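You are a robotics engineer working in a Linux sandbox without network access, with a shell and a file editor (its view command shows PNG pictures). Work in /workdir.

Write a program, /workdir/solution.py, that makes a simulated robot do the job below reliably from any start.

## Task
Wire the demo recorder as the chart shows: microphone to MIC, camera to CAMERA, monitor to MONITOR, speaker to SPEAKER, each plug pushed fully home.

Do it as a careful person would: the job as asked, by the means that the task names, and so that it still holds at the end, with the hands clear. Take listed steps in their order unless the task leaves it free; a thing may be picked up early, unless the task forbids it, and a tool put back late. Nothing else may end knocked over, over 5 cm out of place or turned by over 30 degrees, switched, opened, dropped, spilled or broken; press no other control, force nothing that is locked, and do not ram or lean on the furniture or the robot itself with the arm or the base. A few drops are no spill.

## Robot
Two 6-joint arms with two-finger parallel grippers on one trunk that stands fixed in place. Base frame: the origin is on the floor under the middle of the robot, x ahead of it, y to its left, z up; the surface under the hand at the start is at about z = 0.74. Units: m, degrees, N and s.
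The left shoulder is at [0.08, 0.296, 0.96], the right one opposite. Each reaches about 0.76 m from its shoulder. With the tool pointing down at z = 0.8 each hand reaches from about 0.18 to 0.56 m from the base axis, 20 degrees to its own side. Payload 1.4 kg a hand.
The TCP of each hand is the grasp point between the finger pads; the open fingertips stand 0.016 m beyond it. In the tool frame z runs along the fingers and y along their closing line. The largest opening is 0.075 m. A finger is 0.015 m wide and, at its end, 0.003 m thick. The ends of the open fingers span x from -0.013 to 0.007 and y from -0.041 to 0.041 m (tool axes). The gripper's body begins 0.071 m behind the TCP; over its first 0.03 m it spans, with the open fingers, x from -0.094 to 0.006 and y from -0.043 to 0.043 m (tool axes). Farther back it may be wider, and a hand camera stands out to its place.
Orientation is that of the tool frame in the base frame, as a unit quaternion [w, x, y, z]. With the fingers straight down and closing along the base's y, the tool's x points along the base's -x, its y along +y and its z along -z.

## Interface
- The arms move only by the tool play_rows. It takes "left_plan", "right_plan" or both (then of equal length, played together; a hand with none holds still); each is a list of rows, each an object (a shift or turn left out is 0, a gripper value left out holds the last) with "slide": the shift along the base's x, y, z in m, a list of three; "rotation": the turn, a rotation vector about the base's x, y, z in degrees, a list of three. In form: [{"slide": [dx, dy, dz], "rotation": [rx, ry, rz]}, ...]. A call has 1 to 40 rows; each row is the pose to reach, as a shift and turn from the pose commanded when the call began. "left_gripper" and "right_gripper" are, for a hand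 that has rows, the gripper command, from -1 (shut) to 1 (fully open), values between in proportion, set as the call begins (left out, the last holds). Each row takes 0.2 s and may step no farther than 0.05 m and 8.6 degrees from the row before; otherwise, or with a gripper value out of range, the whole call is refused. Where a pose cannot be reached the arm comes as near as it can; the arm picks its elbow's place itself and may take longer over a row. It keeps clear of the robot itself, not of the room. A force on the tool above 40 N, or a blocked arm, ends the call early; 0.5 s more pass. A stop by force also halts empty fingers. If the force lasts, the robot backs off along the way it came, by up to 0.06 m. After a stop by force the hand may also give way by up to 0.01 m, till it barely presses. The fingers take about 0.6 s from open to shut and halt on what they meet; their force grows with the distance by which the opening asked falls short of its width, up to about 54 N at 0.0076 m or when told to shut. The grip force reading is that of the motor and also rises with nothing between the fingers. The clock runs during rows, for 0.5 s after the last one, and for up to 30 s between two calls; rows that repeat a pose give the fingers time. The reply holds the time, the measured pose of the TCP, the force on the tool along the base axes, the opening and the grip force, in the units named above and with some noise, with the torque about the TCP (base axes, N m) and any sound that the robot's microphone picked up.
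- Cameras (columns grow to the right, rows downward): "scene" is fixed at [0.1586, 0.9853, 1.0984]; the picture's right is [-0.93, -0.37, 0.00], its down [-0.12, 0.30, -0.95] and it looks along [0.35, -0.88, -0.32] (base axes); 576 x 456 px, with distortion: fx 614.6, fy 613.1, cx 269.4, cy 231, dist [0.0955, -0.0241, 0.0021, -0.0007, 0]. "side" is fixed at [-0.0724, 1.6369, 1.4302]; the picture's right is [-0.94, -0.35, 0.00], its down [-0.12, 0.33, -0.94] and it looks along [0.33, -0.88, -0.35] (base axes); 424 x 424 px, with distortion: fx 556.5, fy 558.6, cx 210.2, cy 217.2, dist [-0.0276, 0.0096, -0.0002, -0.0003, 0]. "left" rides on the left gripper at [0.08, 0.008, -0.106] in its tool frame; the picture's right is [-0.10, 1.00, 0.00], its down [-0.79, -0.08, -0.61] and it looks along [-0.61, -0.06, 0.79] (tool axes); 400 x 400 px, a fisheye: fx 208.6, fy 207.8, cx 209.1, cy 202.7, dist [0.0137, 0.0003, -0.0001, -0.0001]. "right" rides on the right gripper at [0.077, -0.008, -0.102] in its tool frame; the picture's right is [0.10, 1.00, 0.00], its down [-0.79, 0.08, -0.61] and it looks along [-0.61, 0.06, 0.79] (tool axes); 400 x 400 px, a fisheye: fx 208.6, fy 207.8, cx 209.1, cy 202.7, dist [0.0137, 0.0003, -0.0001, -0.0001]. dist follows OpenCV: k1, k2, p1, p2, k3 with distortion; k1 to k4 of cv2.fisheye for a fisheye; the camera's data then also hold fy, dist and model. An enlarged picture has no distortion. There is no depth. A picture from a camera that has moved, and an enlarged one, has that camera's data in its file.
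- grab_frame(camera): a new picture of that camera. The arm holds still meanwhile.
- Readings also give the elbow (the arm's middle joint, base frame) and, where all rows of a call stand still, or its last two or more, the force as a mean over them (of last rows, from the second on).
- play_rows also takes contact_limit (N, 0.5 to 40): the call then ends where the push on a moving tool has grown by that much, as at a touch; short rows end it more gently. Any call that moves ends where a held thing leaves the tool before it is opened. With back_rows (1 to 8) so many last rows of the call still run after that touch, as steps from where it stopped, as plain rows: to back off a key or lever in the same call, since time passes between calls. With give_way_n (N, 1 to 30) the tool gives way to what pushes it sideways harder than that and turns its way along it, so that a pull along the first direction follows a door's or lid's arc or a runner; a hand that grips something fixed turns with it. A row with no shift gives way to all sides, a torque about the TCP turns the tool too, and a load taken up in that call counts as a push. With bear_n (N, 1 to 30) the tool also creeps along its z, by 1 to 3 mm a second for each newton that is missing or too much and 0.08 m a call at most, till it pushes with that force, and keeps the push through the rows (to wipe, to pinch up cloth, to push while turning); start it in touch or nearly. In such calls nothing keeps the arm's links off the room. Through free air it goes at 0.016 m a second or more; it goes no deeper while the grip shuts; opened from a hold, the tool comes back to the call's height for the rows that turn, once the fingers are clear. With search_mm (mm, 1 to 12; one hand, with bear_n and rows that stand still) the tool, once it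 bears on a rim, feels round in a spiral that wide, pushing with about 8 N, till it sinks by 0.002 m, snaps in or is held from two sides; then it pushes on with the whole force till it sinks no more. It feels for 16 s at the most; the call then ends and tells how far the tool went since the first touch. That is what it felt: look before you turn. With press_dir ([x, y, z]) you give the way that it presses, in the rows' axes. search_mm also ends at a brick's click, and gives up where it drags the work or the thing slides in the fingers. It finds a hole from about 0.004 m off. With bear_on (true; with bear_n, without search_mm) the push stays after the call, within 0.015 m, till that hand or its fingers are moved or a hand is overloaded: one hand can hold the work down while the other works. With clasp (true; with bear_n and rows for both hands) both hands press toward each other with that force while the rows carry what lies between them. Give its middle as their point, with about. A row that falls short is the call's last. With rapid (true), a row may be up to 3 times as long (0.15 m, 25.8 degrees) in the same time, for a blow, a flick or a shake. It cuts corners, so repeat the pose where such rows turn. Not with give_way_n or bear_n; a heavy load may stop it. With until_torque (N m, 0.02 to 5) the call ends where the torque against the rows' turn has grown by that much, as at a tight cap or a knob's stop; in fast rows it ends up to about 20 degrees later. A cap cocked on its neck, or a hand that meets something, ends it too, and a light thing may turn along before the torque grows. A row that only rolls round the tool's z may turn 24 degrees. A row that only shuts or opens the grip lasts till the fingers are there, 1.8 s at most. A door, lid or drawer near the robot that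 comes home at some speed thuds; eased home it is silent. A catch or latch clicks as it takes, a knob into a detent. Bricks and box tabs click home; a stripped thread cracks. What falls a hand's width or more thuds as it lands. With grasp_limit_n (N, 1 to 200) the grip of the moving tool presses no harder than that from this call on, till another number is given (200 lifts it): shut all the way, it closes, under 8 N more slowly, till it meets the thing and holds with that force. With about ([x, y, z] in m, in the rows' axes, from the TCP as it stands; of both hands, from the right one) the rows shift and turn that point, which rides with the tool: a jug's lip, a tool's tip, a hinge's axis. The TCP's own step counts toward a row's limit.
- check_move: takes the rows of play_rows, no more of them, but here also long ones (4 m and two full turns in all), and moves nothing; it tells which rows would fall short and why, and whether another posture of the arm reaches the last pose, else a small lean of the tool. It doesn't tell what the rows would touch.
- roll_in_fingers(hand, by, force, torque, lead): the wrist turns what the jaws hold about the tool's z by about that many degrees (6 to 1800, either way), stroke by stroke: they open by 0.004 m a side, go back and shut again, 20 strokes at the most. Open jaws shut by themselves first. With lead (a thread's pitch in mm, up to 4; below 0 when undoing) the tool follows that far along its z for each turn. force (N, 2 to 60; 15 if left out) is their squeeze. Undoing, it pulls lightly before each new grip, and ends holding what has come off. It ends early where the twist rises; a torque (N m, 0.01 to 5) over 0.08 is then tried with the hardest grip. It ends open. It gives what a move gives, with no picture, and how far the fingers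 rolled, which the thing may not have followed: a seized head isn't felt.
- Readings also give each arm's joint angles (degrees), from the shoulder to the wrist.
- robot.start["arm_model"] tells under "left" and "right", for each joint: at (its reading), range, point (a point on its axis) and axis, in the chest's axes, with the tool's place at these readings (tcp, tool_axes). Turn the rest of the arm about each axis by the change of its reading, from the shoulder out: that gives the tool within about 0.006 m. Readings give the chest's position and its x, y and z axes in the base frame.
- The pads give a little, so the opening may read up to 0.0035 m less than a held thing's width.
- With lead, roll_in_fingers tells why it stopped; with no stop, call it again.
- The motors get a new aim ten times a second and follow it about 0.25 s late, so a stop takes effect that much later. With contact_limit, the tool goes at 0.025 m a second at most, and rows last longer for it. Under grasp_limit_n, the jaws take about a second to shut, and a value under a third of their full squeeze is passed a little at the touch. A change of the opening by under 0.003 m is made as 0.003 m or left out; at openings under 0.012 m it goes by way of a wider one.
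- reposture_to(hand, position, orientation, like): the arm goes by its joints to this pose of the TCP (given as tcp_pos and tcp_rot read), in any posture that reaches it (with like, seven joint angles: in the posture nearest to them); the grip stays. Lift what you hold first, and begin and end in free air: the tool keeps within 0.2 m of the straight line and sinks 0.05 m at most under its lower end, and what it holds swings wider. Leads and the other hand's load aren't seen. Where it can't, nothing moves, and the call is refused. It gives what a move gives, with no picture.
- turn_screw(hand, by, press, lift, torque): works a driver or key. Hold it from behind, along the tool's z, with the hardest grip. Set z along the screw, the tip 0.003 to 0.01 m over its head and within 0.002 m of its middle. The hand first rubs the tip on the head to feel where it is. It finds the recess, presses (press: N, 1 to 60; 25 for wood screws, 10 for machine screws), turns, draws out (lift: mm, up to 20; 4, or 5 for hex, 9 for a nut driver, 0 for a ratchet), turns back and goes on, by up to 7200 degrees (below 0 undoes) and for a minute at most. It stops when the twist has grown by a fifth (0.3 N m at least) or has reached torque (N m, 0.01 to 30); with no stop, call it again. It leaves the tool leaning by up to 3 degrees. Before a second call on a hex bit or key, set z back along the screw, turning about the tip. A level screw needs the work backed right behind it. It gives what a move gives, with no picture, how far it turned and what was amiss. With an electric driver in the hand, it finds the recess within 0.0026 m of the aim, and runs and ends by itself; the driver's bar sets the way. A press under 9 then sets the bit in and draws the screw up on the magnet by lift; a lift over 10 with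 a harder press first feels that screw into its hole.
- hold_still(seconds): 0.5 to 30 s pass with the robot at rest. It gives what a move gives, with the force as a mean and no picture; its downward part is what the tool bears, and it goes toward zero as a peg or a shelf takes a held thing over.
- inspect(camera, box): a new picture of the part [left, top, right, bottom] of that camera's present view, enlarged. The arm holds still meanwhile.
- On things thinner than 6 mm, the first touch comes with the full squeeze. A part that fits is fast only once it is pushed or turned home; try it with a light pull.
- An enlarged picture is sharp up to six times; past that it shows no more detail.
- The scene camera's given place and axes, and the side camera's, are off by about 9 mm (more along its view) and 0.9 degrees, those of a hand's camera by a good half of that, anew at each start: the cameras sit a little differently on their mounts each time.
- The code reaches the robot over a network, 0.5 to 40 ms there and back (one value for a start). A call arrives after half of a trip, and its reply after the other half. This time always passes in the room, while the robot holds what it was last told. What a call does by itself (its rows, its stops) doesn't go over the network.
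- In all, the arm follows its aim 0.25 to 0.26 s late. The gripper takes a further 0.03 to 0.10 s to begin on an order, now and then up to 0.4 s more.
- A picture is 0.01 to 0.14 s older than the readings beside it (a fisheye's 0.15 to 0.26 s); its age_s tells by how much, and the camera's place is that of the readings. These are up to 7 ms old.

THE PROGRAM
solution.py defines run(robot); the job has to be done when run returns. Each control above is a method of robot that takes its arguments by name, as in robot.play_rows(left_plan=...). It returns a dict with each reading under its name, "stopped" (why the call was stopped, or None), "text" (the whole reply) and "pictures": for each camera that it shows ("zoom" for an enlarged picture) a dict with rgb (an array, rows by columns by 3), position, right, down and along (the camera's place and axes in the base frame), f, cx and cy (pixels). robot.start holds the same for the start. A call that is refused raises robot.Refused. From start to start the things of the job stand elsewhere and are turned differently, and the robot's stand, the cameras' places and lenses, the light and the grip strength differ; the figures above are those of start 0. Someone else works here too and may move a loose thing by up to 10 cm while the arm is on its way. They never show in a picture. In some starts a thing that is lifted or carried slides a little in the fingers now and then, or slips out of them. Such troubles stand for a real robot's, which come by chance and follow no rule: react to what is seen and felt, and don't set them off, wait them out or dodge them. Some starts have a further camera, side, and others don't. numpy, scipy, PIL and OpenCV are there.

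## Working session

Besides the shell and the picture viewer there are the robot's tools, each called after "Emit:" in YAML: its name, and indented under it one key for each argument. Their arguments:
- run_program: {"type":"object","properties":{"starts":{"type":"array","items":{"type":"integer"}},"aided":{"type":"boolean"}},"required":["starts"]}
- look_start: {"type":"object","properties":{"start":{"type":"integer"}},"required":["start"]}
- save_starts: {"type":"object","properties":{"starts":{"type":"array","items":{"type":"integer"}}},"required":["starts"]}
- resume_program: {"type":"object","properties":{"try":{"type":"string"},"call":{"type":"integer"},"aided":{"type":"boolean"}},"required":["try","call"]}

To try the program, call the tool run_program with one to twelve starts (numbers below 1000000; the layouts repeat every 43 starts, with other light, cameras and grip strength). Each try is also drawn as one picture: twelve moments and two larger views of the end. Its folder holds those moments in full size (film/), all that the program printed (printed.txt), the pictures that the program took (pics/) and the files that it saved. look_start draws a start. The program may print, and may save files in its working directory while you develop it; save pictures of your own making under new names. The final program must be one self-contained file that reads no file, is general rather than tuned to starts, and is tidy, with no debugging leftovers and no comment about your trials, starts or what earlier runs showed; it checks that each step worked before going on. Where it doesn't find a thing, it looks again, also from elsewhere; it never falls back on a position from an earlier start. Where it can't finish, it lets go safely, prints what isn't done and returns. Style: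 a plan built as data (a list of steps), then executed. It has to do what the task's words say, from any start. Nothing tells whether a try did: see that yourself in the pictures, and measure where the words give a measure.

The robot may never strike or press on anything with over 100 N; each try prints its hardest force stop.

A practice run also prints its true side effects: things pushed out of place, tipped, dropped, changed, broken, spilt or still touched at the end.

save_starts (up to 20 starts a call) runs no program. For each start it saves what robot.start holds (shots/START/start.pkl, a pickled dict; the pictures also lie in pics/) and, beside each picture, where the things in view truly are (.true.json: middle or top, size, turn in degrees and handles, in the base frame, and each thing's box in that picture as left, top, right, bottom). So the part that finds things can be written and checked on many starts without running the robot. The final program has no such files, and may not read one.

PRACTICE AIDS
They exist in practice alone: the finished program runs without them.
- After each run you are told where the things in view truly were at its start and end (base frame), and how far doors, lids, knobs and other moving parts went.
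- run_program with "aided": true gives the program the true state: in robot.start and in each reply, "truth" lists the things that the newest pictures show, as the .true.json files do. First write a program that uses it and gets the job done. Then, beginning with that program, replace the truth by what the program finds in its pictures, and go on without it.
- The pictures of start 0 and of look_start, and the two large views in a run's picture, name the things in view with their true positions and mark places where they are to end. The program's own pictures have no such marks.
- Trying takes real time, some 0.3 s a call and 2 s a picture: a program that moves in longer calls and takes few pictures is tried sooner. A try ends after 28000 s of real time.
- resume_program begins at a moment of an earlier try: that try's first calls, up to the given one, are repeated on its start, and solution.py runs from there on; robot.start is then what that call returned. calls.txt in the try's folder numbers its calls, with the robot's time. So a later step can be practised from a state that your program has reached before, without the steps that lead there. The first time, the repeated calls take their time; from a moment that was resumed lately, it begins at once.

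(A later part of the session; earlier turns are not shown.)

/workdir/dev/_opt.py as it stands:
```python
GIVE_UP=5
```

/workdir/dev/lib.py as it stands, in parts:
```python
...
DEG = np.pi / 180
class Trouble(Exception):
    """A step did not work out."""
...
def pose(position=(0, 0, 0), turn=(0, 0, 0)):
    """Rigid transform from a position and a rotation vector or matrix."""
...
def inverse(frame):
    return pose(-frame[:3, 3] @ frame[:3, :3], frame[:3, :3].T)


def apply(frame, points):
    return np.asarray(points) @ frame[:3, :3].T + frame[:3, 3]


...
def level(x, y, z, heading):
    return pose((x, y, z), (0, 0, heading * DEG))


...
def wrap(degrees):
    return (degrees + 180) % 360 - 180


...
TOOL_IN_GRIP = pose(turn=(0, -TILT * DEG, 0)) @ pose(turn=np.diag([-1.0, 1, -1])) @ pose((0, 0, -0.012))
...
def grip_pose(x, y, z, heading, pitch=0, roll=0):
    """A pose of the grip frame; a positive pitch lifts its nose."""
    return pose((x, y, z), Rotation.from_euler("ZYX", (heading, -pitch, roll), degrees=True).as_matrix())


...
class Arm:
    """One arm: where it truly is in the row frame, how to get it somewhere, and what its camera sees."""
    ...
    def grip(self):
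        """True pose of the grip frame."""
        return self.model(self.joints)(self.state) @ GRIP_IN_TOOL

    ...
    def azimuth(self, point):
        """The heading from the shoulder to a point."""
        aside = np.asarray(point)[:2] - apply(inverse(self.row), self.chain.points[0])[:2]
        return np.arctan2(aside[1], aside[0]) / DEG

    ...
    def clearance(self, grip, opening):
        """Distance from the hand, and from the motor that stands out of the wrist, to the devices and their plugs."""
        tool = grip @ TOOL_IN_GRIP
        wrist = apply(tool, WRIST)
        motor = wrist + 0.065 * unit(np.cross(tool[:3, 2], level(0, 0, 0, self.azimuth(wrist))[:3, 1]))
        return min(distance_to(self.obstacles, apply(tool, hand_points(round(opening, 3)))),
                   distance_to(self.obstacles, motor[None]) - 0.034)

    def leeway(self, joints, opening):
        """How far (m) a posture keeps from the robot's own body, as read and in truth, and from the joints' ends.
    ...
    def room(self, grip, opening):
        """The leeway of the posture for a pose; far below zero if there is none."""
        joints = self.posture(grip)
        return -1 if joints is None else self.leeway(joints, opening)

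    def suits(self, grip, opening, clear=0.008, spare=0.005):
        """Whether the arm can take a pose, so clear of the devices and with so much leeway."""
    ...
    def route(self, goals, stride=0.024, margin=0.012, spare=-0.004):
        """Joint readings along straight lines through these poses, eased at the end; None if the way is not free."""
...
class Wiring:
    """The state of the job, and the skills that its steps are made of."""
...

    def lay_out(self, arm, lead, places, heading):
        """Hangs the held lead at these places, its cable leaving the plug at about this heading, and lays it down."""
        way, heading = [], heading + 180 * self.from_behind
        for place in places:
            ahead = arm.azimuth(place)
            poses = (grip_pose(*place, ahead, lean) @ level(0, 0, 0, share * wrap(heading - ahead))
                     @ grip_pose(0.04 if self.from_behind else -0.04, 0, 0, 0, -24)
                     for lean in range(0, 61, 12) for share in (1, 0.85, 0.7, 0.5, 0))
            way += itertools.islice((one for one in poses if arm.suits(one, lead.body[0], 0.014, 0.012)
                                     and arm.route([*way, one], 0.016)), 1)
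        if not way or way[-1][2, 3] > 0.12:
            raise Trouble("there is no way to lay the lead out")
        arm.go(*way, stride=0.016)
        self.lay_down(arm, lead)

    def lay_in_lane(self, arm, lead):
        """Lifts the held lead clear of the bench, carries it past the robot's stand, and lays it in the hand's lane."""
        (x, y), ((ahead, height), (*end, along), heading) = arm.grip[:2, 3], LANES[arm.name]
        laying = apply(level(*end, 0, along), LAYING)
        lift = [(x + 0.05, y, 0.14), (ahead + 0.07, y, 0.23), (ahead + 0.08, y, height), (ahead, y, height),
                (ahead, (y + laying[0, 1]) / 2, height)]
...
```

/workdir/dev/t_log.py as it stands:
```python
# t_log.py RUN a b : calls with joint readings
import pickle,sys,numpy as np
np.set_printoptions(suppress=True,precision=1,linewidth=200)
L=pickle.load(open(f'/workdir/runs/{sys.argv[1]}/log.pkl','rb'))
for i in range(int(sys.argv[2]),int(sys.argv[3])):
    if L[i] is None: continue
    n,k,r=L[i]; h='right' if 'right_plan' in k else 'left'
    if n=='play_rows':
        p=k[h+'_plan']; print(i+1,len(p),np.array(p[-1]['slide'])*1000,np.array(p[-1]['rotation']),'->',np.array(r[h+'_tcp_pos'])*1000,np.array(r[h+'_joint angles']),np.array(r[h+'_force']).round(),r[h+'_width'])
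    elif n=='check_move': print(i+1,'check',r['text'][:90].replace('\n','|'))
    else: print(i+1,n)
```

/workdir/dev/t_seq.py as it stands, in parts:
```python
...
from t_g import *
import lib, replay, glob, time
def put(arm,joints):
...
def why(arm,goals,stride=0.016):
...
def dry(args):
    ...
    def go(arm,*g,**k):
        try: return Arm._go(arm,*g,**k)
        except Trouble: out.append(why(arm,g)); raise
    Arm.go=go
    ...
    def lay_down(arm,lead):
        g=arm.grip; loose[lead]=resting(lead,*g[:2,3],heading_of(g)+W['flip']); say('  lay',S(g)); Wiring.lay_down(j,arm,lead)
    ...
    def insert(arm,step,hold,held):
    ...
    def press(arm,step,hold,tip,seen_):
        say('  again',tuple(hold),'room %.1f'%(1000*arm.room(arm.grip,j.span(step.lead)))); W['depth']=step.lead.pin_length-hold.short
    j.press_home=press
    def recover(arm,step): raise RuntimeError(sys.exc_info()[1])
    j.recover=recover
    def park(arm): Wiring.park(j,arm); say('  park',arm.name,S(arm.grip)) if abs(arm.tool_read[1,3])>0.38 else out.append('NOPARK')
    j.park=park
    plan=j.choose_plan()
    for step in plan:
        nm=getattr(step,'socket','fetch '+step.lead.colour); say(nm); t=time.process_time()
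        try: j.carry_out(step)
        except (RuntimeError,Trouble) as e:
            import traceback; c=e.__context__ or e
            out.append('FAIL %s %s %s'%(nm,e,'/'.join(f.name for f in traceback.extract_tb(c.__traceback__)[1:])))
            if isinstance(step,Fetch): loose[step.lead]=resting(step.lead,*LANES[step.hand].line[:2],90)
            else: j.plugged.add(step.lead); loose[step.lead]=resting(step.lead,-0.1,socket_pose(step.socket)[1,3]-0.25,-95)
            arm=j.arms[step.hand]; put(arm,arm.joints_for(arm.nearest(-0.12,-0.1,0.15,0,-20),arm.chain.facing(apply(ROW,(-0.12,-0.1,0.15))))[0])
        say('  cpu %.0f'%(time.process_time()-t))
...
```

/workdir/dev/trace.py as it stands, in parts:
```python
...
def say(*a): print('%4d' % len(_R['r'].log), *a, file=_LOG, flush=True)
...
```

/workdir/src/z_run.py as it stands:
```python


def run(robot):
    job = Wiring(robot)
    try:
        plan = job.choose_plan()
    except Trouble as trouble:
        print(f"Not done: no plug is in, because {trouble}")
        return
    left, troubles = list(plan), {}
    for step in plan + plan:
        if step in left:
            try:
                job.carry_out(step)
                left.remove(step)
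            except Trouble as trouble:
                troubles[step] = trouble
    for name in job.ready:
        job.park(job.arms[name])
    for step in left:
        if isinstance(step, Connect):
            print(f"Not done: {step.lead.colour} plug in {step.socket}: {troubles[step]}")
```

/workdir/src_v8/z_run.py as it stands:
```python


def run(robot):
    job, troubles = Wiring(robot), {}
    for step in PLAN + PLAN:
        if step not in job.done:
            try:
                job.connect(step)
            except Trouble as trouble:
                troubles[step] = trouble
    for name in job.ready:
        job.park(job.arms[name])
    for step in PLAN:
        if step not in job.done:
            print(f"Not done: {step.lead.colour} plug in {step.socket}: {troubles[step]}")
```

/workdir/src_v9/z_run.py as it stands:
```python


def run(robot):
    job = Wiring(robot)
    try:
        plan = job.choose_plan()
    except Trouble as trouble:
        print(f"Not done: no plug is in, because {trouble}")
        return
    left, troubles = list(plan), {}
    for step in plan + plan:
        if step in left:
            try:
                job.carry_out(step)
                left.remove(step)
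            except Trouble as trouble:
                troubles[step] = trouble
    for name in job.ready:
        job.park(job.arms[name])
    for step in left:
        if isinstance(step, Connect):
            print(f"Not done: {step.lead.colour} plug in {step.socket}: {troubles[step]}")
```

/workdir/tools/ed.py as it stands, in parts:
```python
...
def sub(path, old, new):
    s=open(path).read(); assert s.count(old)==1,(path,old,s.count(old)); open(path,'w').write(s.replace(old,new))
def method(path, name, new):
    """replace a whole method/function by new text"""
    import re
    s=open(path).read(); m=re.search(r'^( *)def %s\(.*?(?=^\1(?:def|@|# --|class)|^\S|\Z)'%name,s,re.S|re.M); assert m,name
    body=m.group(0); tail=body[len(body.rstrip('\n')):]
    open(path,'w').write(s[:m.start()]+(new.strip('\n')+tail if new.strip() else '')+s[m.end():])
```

```bash
cd /workdir && python3 - <<'E'
import sys; sys.path.insert(0,'tools')
from ed import *
sub(J,'''        way, heading = [], heading + 180 * self.from_behind
''','''        way, heading = [], heading + 180 * self.from_behind
        options = sorted(itertools.product(range(0, 61, 12), (1, 0.85, 0.7, 0.5, 0)), key=lambda one: one[0] - 60 * one[1])
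''')
sub(J,'''-0.04, 0, 0, 0, -24)
                     for lean in range(0, 61, 12) for share in (1, 0.85, 0.7, 0.5, 0))''','''-0.04, 0, 0, 0, -24) for lean, share in options)''')
S='/workdir/dev/t_seq.py'
sub(S,"        try: return Arm._go(arm,*g,**k)\n","        if len(g)>4: say('  go',*map(S,g))\n        try: return Arm._go(arm,*g,**k)\n")
sub(S,"    for step in plan:\n","    for step in [p for p in plan if not os.environ.get('ONLY') or os.environ['ONLY']==type(p).__name__]:\n")
sub(S,"import lib, replay,","import os, lib, replay,")
E
tools/build.sh src/z_run.py dev/_opt.py dev/trace.py; cd dev; for a in "39 0" "39 1" "15 1" "10 2"; do ONLY=Fetch OMP_NUM_THREADS=1 python3 t_seq.py $a | grep  "take\|go\|FAIL" | cut -c1-260; done; python3 t_log.py 043_start39 42 62
```

```text
  take (-77 243 9|140 -24 20) room 9
  go (-15 14 368|40 -24 -26) (-107 -260 297|13 -27 -26) (-104 -178 210|47 -24 0) (-90 -99 110|48 -24 0) (-85 7 40|68 -24 0)
  take (-104 421 4|14 -24 0) room 34
  go (-88 442 140|-30 -24 0) (14 458 230|-66 -24 0) (8 445 366|-28 -16 24) (-74 443 367|-22 -18 25) (-24 109 367|-99 -16 37) (-128 -240 293|-110 -14 7) (-116 -170 210|-112 -24 0) (-102 -91 110|-112 -24 0) (-85 7 40|-112 -24 0)
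  take (-133 -434 6|6 0 0) room 77
  go (-82 -395 135|-82 -15 23) (-36 -395 221|-78 -4 45) (-24 -396 340|-78 2 56) (-106 -396 340|-79 -3 45) (-106 -404 340|-79 -2 44) (-132 -411 291|-81 -7 33) (-134 -340 206|-82 -16 24) (-135 -260 109|-85 -22 13) (-135 -160 41|-85 -24 13)
  take (-77 243 9|140 -24 20) room 9
  go (-15 14 368|40 -24 -26) (-107 -260 297|13 -27 -26) (-104 -178 210|47 -24 0) (-90 -99 110|48 -24 0) (-85 7 40|68 -24 0)
  take (-104 421 4|14 -24 0) room 34
  go (-88 442 140|-30 -24 0) (14 458 230|-66 -24 0) (8 445 366|-28 -16 24) (-74 443 367|-22 -18 25) (-24 109 367|-99 -16 37) (-128 -240 293|-110 -14 7) (-116 -170 210|-112 -24 0) (-102 -91 110|-112 -24 0) (-85 7 40|-112 -24 0)
  take (-133 -434 6|6 0 0) room 77
  go (-82 -395 135|-82 -15 23) (-36 -395 221|-78 -4 45) (-24 -396 340|-78 2 56) (-106 -396 340|-79 -3 45) (-106 -404 340|-79 -2 44) (-132 -411 291|-81 -7 33) (-134 -340 206|-82 -16 24) (-135 -260 109|-85 -22 13) (-135 -160 41|-85 -24 13)
  take (-98 311 3|-5 -32 0) room 6
  go (-63 348 140|-69 -24 0) (17 349 230|-71 -24 0) (27 349 371|-60 -24 26) (-70 337 365|-32 -15 24) (-24 54 365|-104 -15 24) (-128 -240 293|-110 -14 7) (-116 -170 210|-112 -24 0) (-102 -91 110|-112 -24 0) (-85 7 40|-112 -24 0)
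  take (-123 391 4|7 -24 0) room 10
  go (-107 412 140|-31 -24 0) (15 428 230|-67 -24 0) (24 427 374|-56 -27 26) (-73 413 367|-25 -17 25) (-32 96 364|-93 -14 23) (-128 -240 293|-110 -14 7) (-116 -170 210|-112 -24 0) (-102 -91 110|-112 -24 0) (-85 7 40|-112 -24 0)
  take (-119 -443 6|10 0 0) room 56
  go (-67 -404 132|-80 -9 34) (-36 -404 221|-79 -3 45) (-24 -405 339|-78 2 56) (-106 -404 340|-79 -2 44) (-106 -408 340|-79 -2 44) (-132 -411 291|-81 -7 33) (-134 -340 206|-82 -16 24) (-135 -260 109|-85 -22 13) (-135 -160 41|-85 -24 13)
  take (-85 276 5|41 -45 0) room 24
  go (-63 304 140|-44 -24 0) (18 315 230|-73 -24 0) (28 315 370|-63 -22 26) (-68 305 364|-37 -13 23) (-24 36 364|-104 -14 23) (-128 -240 293|-110 -14 7) (-116 -170 210|-112 -24 0) (-102 -91 110|-112 -24 0) (-85 7 40|-112 -24 0)
  take (-24 329 3|32 -32 0) room 31
  go (-9 310 140|28 -24 0) (-5 310 230|28 -24 0) (26 366 372|-59 -25 26) (-71 354 365|-30 -15 24) (-24 63 366|-104 -16 24) (-128 -240 293|-110 -14 7) (-116 -170 210|-112 -24 0) (-102 -91 110|-112 -24 0) (-85 7 40|-112 -24 0)
  take (-54 -426 7|5 10 0) room 39
  go (-5 -389 126|-70 2 41) (-36 -388 221|-78 -4 46) (-25 -388 340|-78 1 56) (-106 -388 340|-79 -3 45) (-106 -400 340|-79 -2 44) (-132 -411 291|-81 -7 33) (-134 -340 206|-82 -16 24) (-135 -260 109|-85 -22 13) (-135 -160 41|-85 -24 13)
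43 check every row is in reach
44 check every row is in reach
45 check every row is in reach
46 check every row is in reach
47 check every row is in reach
48 check every row is in reach
49 check every row is in reach
50 check every row is in reach
51 check every row is in reach
52 check every row is in reach
53 check every row is in reach
54 check every row is in reach
55 check every row is in reach
56 40 [ 20.5  13.3 327.8] [ 29.4 -10.8 -47.6] -> [ 144.   501.9 1130.8] [-79.7 -21.5   0.   89.4  85.   86.4  55.4] [-2.  1.  2.] 0.0137
57 40 [ 350.3 -411.5 -111.3] [ -1.1   8.9 -80.1] -> [ 498.1   78.4 1030.9] [24.3 37.1  0.  45.1 77.2 97.3 77. ] [-1. -2.  2.] 0.0137
58 31 [-182.4  168.6 -220.6] [ 1.5 12.6 43.5] -> [313.9 249.6 794.2] [  8.2  11.1   0.  138.1  30.8  99.8 104.4] [ 2. -1. -1.] 0.0137
59 7 [ -5.4   1.1 -42.5] [0.3 1.6 0. ] -> [311.9 250.  757.9] [  8.2  18.5   0.  140.5  21.5  99.9 104.4] [-0. -1.  3.] 0.0137
60 4 [0. 0. 0.] [0. 0. 0.] -> [313.3 250.3 757.4] [  8.1  18.6   0.  140.5  21.1  99.8 104.4] [ 0. -1.  2.] 0.0385
61 7 [10.  -0.8 71.4] [-0.2 -1.8  0.1] -> [311.8 250.5 816.7] [  8.2   7.3   0.  135.8  37.7  99.9 104.4] [-0. -1. -3.] 0.0385
62 grab_frame
```

```bash
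cd /workdir && python3 - <<'E'
import sys; sys.path.insert(0,'tools')
from ed import *
method(J,'lay_out','''
    def lay_out(self, arm, lead, places, heading):
        """Hangs the held lead at these places, its cable leaving the plug at about this heading, and lays it down."""
        way, heading, skipped = [arm.grip], heading + 180 * self.from_behind, 0
        offset = grip_pose(0.04 if self.from_behind else -0.04, 0, 0, 0, -24)
        options = sorted(itertools.product(range(0, 61, 12), (1, 0.85, 0.7, 0.5, 0)), key=lambda one: one @ TURN_COST)
        for place in places:
            ahead = arm.azimuth(place)
            frames = [grip_pose(*place, ahead, lean) @ level(0, 0, 0, share * wrap(heading - ahead))
                      for lean, share in options] + [pose(place, (way[-1] @ inverse(offset))[:3, :3])]
            found = list(itertools.islice((one for one in frames @ offset if arm.suits(one, lead.body[0], 0.014, 0.012)
                                           and arm.route([*way[1:], one], 0.016)), 1))
            way, skipped = way + found, 0 if found else skipped + 1
            if skipped > 2:
                break
        if skipped:
            raise Trouble("there is no way to lay the lead out")
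        arm.go(*way[1:], stride=0.016)
        self.lay_down(arm, lead)
''')
sub(J,"key=lambda one: one @ TURN_COST)","\n                         key=lambda option: option[0] - 60 * option[1])")
sub(J,"(1, 0.85, 0.7, 0.5, 0)), \n","(1, 0.85, 0.7, 0.5, 0)),\n")
E
tools/build.sh src/z_run.py dev/_opt.py dev/trace.py; cd dev; for a in "39 0" "39 1" ; do ONLY=Fetch OMP_NUM_THREADS=1 python3 t_seq.py $a | grep  "take\|go\|FAIL" | cut -c1-260 | head -3; done
```

```text
  take (-77 243 9|140 -24 20) room 9
FAIL fetch red there is no way to lay the lead out fetch/lay_in_lane/lay_out
  take (-104 421 4|14 -24 0) room 34
  take (-77 243 9|140 -24 20) room 9
FAIL fetch red there is no way to lay the lead out fetch/lay_in_lane/lay_out
  take (-104 421 4|14 -24 0) room 34
```

```bash
cd /workdir/dev && cat > t_dbg.py <<'E'
from t_seq import *
import t_seq
def lay_out(self,arm,lead,places,heading):
    heading+=180*self.from_behind; offset = grip_pose(0.04 if self.from_behind else -0.04, 0, 0, 0, -24)
    print('start',S(arm.grip),(arm.joints/DEG).round(),arm.leeway(arm.joints,0.014), apply(arm.grip@TOOL_IN_GRIP,arm.carried).round(3))
    for place in places[:3]:
        ahead=arm.azimuth(place); print('place',np.round(place,3),ahead)
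        for lean,share in ((0,1),(0,.5),(0,0),(12,1),(24,1),(24,.5),(36,1)):
            g=grip_pose(*place, ahead, lean) @ level(0, 0, 0, share * wrap(heading - ahead))@offset
            print('  ',lean,share,S(g),'clear %.0f room %.0f'%(1e3*arm.clearance(g,0.0147),1e3*arm.room(g,0.0147)),why(arm,[g])[:200])
    sys.exit()
Wiring.lay_out=lay_out
dry((39,0,True))
E
OMP_NUM_THREADS=1 python3 t_dbg.py
```

```text
start (-77 243 44|140 -24 20) [-75.  14. 138.  47.  93. 101.] 0.01345860978602704 [[-0.06  0.22  0.04]
 [-0.08  0.24  0.04]
 [-0.12  0.27  0.04]]
place [-0.03  0.24  0.14] 15.038064652901443
   0 1 (-12 280 140|68 -24 0) clear 33 room 70 WHY (-74 245 48|137 -24 19) miss 0.0 clear 6 lee 19 [-74.  13. 137.  48.  94.  99.] / (-71 246 52|134 -24 18) miss 0.0 clear 7 lee 21 [-74.  12. 137.  48.  95.  97.] / (-68 248 56|131 -24 17) miss 0.0
   0 0.5 (3 270 140|42 -24 0) clear -0 room 71 WHY (-74 244 47|137 -24 19) miss 0.0 clear 6 lee 18 [-74.  13. 137.  47.  94.  99.] / (-71 245 50|133 -24 19) miss 0.0 clear 7 lee 20 [-73.  13. 137.  48.  95.  97.] / (-69 246 53|130 -24 18) miss 0.0
   0 0 (12 254 140|15 -24 0) clear -16 room 70 WHY (-74 243 46|137 -24 19) miss 0.0 clear 6 lee 17 [-74.  14. 138.  47.  94.  99.] / (-72 244 49|133 -24 19) miss 0.0 clear 8 lee 19 [-73.  13. 137.  48.  95.  97.] / (-70 244 51|130 -24 18) miss 0.0
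   12 1 (-12 280 145|65 -16 -10) clear 47 room 71 WHY (-74 245 48|137 -24 19) miss 0.0 clear 6 lee 18 [-74.  13. 138.  47.  94. 100.] / (-72 246 52|134 -23 18) miss 0.0 clear 7 lee 20 [-73.  12. 137.  48.  95.  98.] / (-69 248 56|131 -23 16) miss 0.0
   24 1 (-14 280 150|63 -8 -19) clear 65 room 64 WHY (-74 245 48|137 -23 18) miss 0.0 clear 6 lee 18 [-74.  13. 138.  47.  94. 100.] / (-72 246 52|134 -23 17) miss 0.0 clear 7 lee 19 [-73.  11. 138.  48.  96.  99.] / (-70 247 56|131 -22 15) miss 0.0
   24 0.5 (0 269 155|39 -2 -10) clear 22 room 42 WHY (-74 244 47|137 -23 19) miss 0.0 clear 6 lee 18 [-74.  13. 138.  48.  94. 100.] / (-72 245 51|134 -23 18) miss 0.0 clear 6 lee 19 [-72.  12. 137.  48.  96.  99.] / (-70 246 54|131 -22 17) miss 0.0
   36 1 (-16 279 154|62 0 -28) clear 75 room 49 WHY (-75 244 48|137 -23 18) miss 0.0 clear 6 lee 17 [-74.  12. 138.  47.  94. 101.] / (-72 246 52|134 -22 17) miss 0.0 clear 7 lee 18 [-72.  11. 138.  48.  96. 100.] / (-70 247 56|132 -21 15) miss 0.0
place [0.03 0.24 0.23] 12.038010168722067
   0 1 (45 280 230|68 -24 0) clear 6 room 80 WHY (-71 245 52|137 -24 19) miss 0.0 clear 4 lee 21 [-74.  13. 137.  49.  94.  99.] / (-66 246 60|134 -24 18) miss 0.0 clear 2 lee 25 [-73.  12. 135.  51.  94.  98.] / (-61 248 68|131 -24 17) miss 0.0
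   0 0.5 (61 269 230|40 -24 0) clear -5 room 87 WHY (-72 244 50|137 -24 19) miss 0.0 clear 4 lee 20 [-74.  13. 137.  48.  94.  99.] / (-68 245 56|134 -24 19) miss 0.0 clear 4 lee 23 [-73.  12. 136.  50.  94.  98.] / (-63 246 62|130 -24 18) miss 0.0
   0 0 (69 251 230|12 -24 0) clear -11 room 89 WHY (-73 243 49|137 -24 19) miss 0.0 clear 5 lee 19 [-74.  13. 137.  48.  94.  99.] / (-69 244 53|133 -24 19) miss 0.0 clear 5 lee 21 [-73.  13. 136.  49.  94.  97.] / (-66 244 58|130 -24 18) miss 0.0
   12 1 (45 280 235|64 -17 -10) clear 12 room 120 WHY (-72 245 51|137 -24 19) miss 0.0 clear 4 lee 20 [-74.  12. 137.  49.  94. 100.] / (-67 246 59|134 -23 18) miss 0.0 clear 3 lee 24 [-73.  11. 136.  50.  95.  99.] / (-62 248 67|131 -23 16) miss 0.0
   24 1 (43 280 239|62 -9 -20) clear 15 room 119 WHY (-72 244 51|137 -23 19) miss 0.0 clear 4 lee 20 [-74.  12. 137.  48.  94. 100.] / (-68 246 58|134 -23 17) miss 0.0 clear 3 lee 23 [-72.  11. 136.  50.  95. 100.] / (-63 247 66|131 -22 16) miss 0.0
   24 0.5 (58 268 244|37 -2 -11) clear -1 room 96 WHY (-73 244 50|137 -23 19) miss 0.0 clear 4 lee 19 [-74.  13. 137.  48.  94. 100.] / (-69 245 56|134 -23 18) miss 0.0 clear 3 lee 22 [-72.  12. 136.  50.  95.  99.] / (-65 245 62|131 -22 17) miss 0.0
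   36 1 (41 279 243|61 -2 -29) clear 20 room 103 WHY (-73 244 51|137 -23 18) miss 0.0 clear 4 lee 19 [-74.  12. 138.  48.  94. 101.] / (-69 246 58|135 -22 17) miss 0.0 clear 3 lee 22 [-72.  10. 137.  49.  96. 101.] / (-65 247 64|132 -22 15) miss 0.0
place [0.04 0.24 0.37] 11.627852712120857
   0 1 (55 280 370|68 -24 0) clear 105 room -1000 WHY (-71 245 58|137 -24 19) miss 0.0 clear 3 lee 21 [-74.  12. 136.  50.  94.  99.] / (-65 246 72|134 -24 18) miss 0.0 clear 4 lee 28 [-73.  10. 134.  54.  94.  98.] / (-60 248 86|131 -24 17) miss 0.0
   0 0.5 (71 269 370|40 -24 0) clear 105 room -1000 WHY (-72 244 54|137 -24 19) miss 0.0 clear 4 lee 20 [-74.  12. 136.  50.  94.  99.] / (-67 245 65|134 -24 19) miss 0.0 clear 3 lee 24 [-73.  11. 135.  52.  94.  98.] / (-63 246 75|130 -24 18) miss 0.0
   0 0 (79 251 370|12 -24 0) clear 105 room -1000 WHY (-73 243 52|137 -24 19) miss 0.0 clear 5 lee 19 [-74.  13. 137.  49.  94.  99.] / (-69 244 61|133 -24 19) miss 0.0 clear 4 lee 22 [-73.  12. 135.  51.  94.  97.] / (-65 244 69|130 -24 18) miss 0.0
   12 1 (55 280 375|64 -17 -10) clear 110 room -1000 WHY (-72 245 57|137 -24 19) miss 0.0 clear 3 lee 21 [-74.  11. 136.  50.  94. 100.] / (-66 246 70|134 -23 18) miss 0.0 clear 2 lee 26 [-73.   9. 135.  53.  95.  99.] / (-61 248 84|131 -23 16) miss 0.0
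   24 1 (53 280 379|62 -10 -20) clear 113 room 47 WHY (-72 244 56|137 -23 19) miss 0.0 clear 4 lee 20 [-74.  11. 137.  50.  94. 100.] / (-67 246 69|134 -23 17) miss 0.0 clear 2 lee 24 [-72.   9. 135.  52.  95. 100.] / (-62 247 81|131 -22 16) miss 0.0
   24 0.5 (68 268 384|37 -3 -11) clear 117 room 50 WHY (-72 244 54|137 -23 19) miss 0.0 clear 4 lee 20 [-73.  12. 137.  50.  94. 100.] / (-68 245 64|134 -23 18) miss 0.0 clear 2 lee 23 [-72.  11. 135.  52.  95.  99.] / (-64 245 75|131 -22 17) miss 0.0
   36 1 (51 279 383|61 -2 -29) clear 116 room 113 WHY (-72 244 56|137 -23 18) miss 0.0 clear 4 lee 19 [-73.  11. 137.  49.  94. 101.] / (-68 246 67|135 -22 17) miss 0.0 clear 2 lee 23 [-72.   9. 136.  52.  96. 101.] / (-64 247 79|132 -22 15) miss 0.0
```

```bash
cd /workdir; ls; wc -l src/*.py; cat tools/build.sh
```

```text
dev
out
pics
runs
shots
solution.py
src
src_v1
src_v2
src_v3
src_v4
src_v5
src_v6
src_v7
src_v8
src_v9
start0
tools
  213 src/a_geometry.py
  152 src/b_panels.py
  448 src/c_arm.py
  185 src/d_plugs.py
  735 src/e_job.py
   22 src/z_run.py
 1755 total
#!/bin/bash
# build.sh [extra files]: concatenate src parts (+ extras) into solution.py and dev/lib.py
cd /workdir; cat src/[a-y]_*.py > dev/lib.py; cat dev/lib.py "$@" > solution.py; python3 -c "import ast;ast.parse(open('solution.py').read())"
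```

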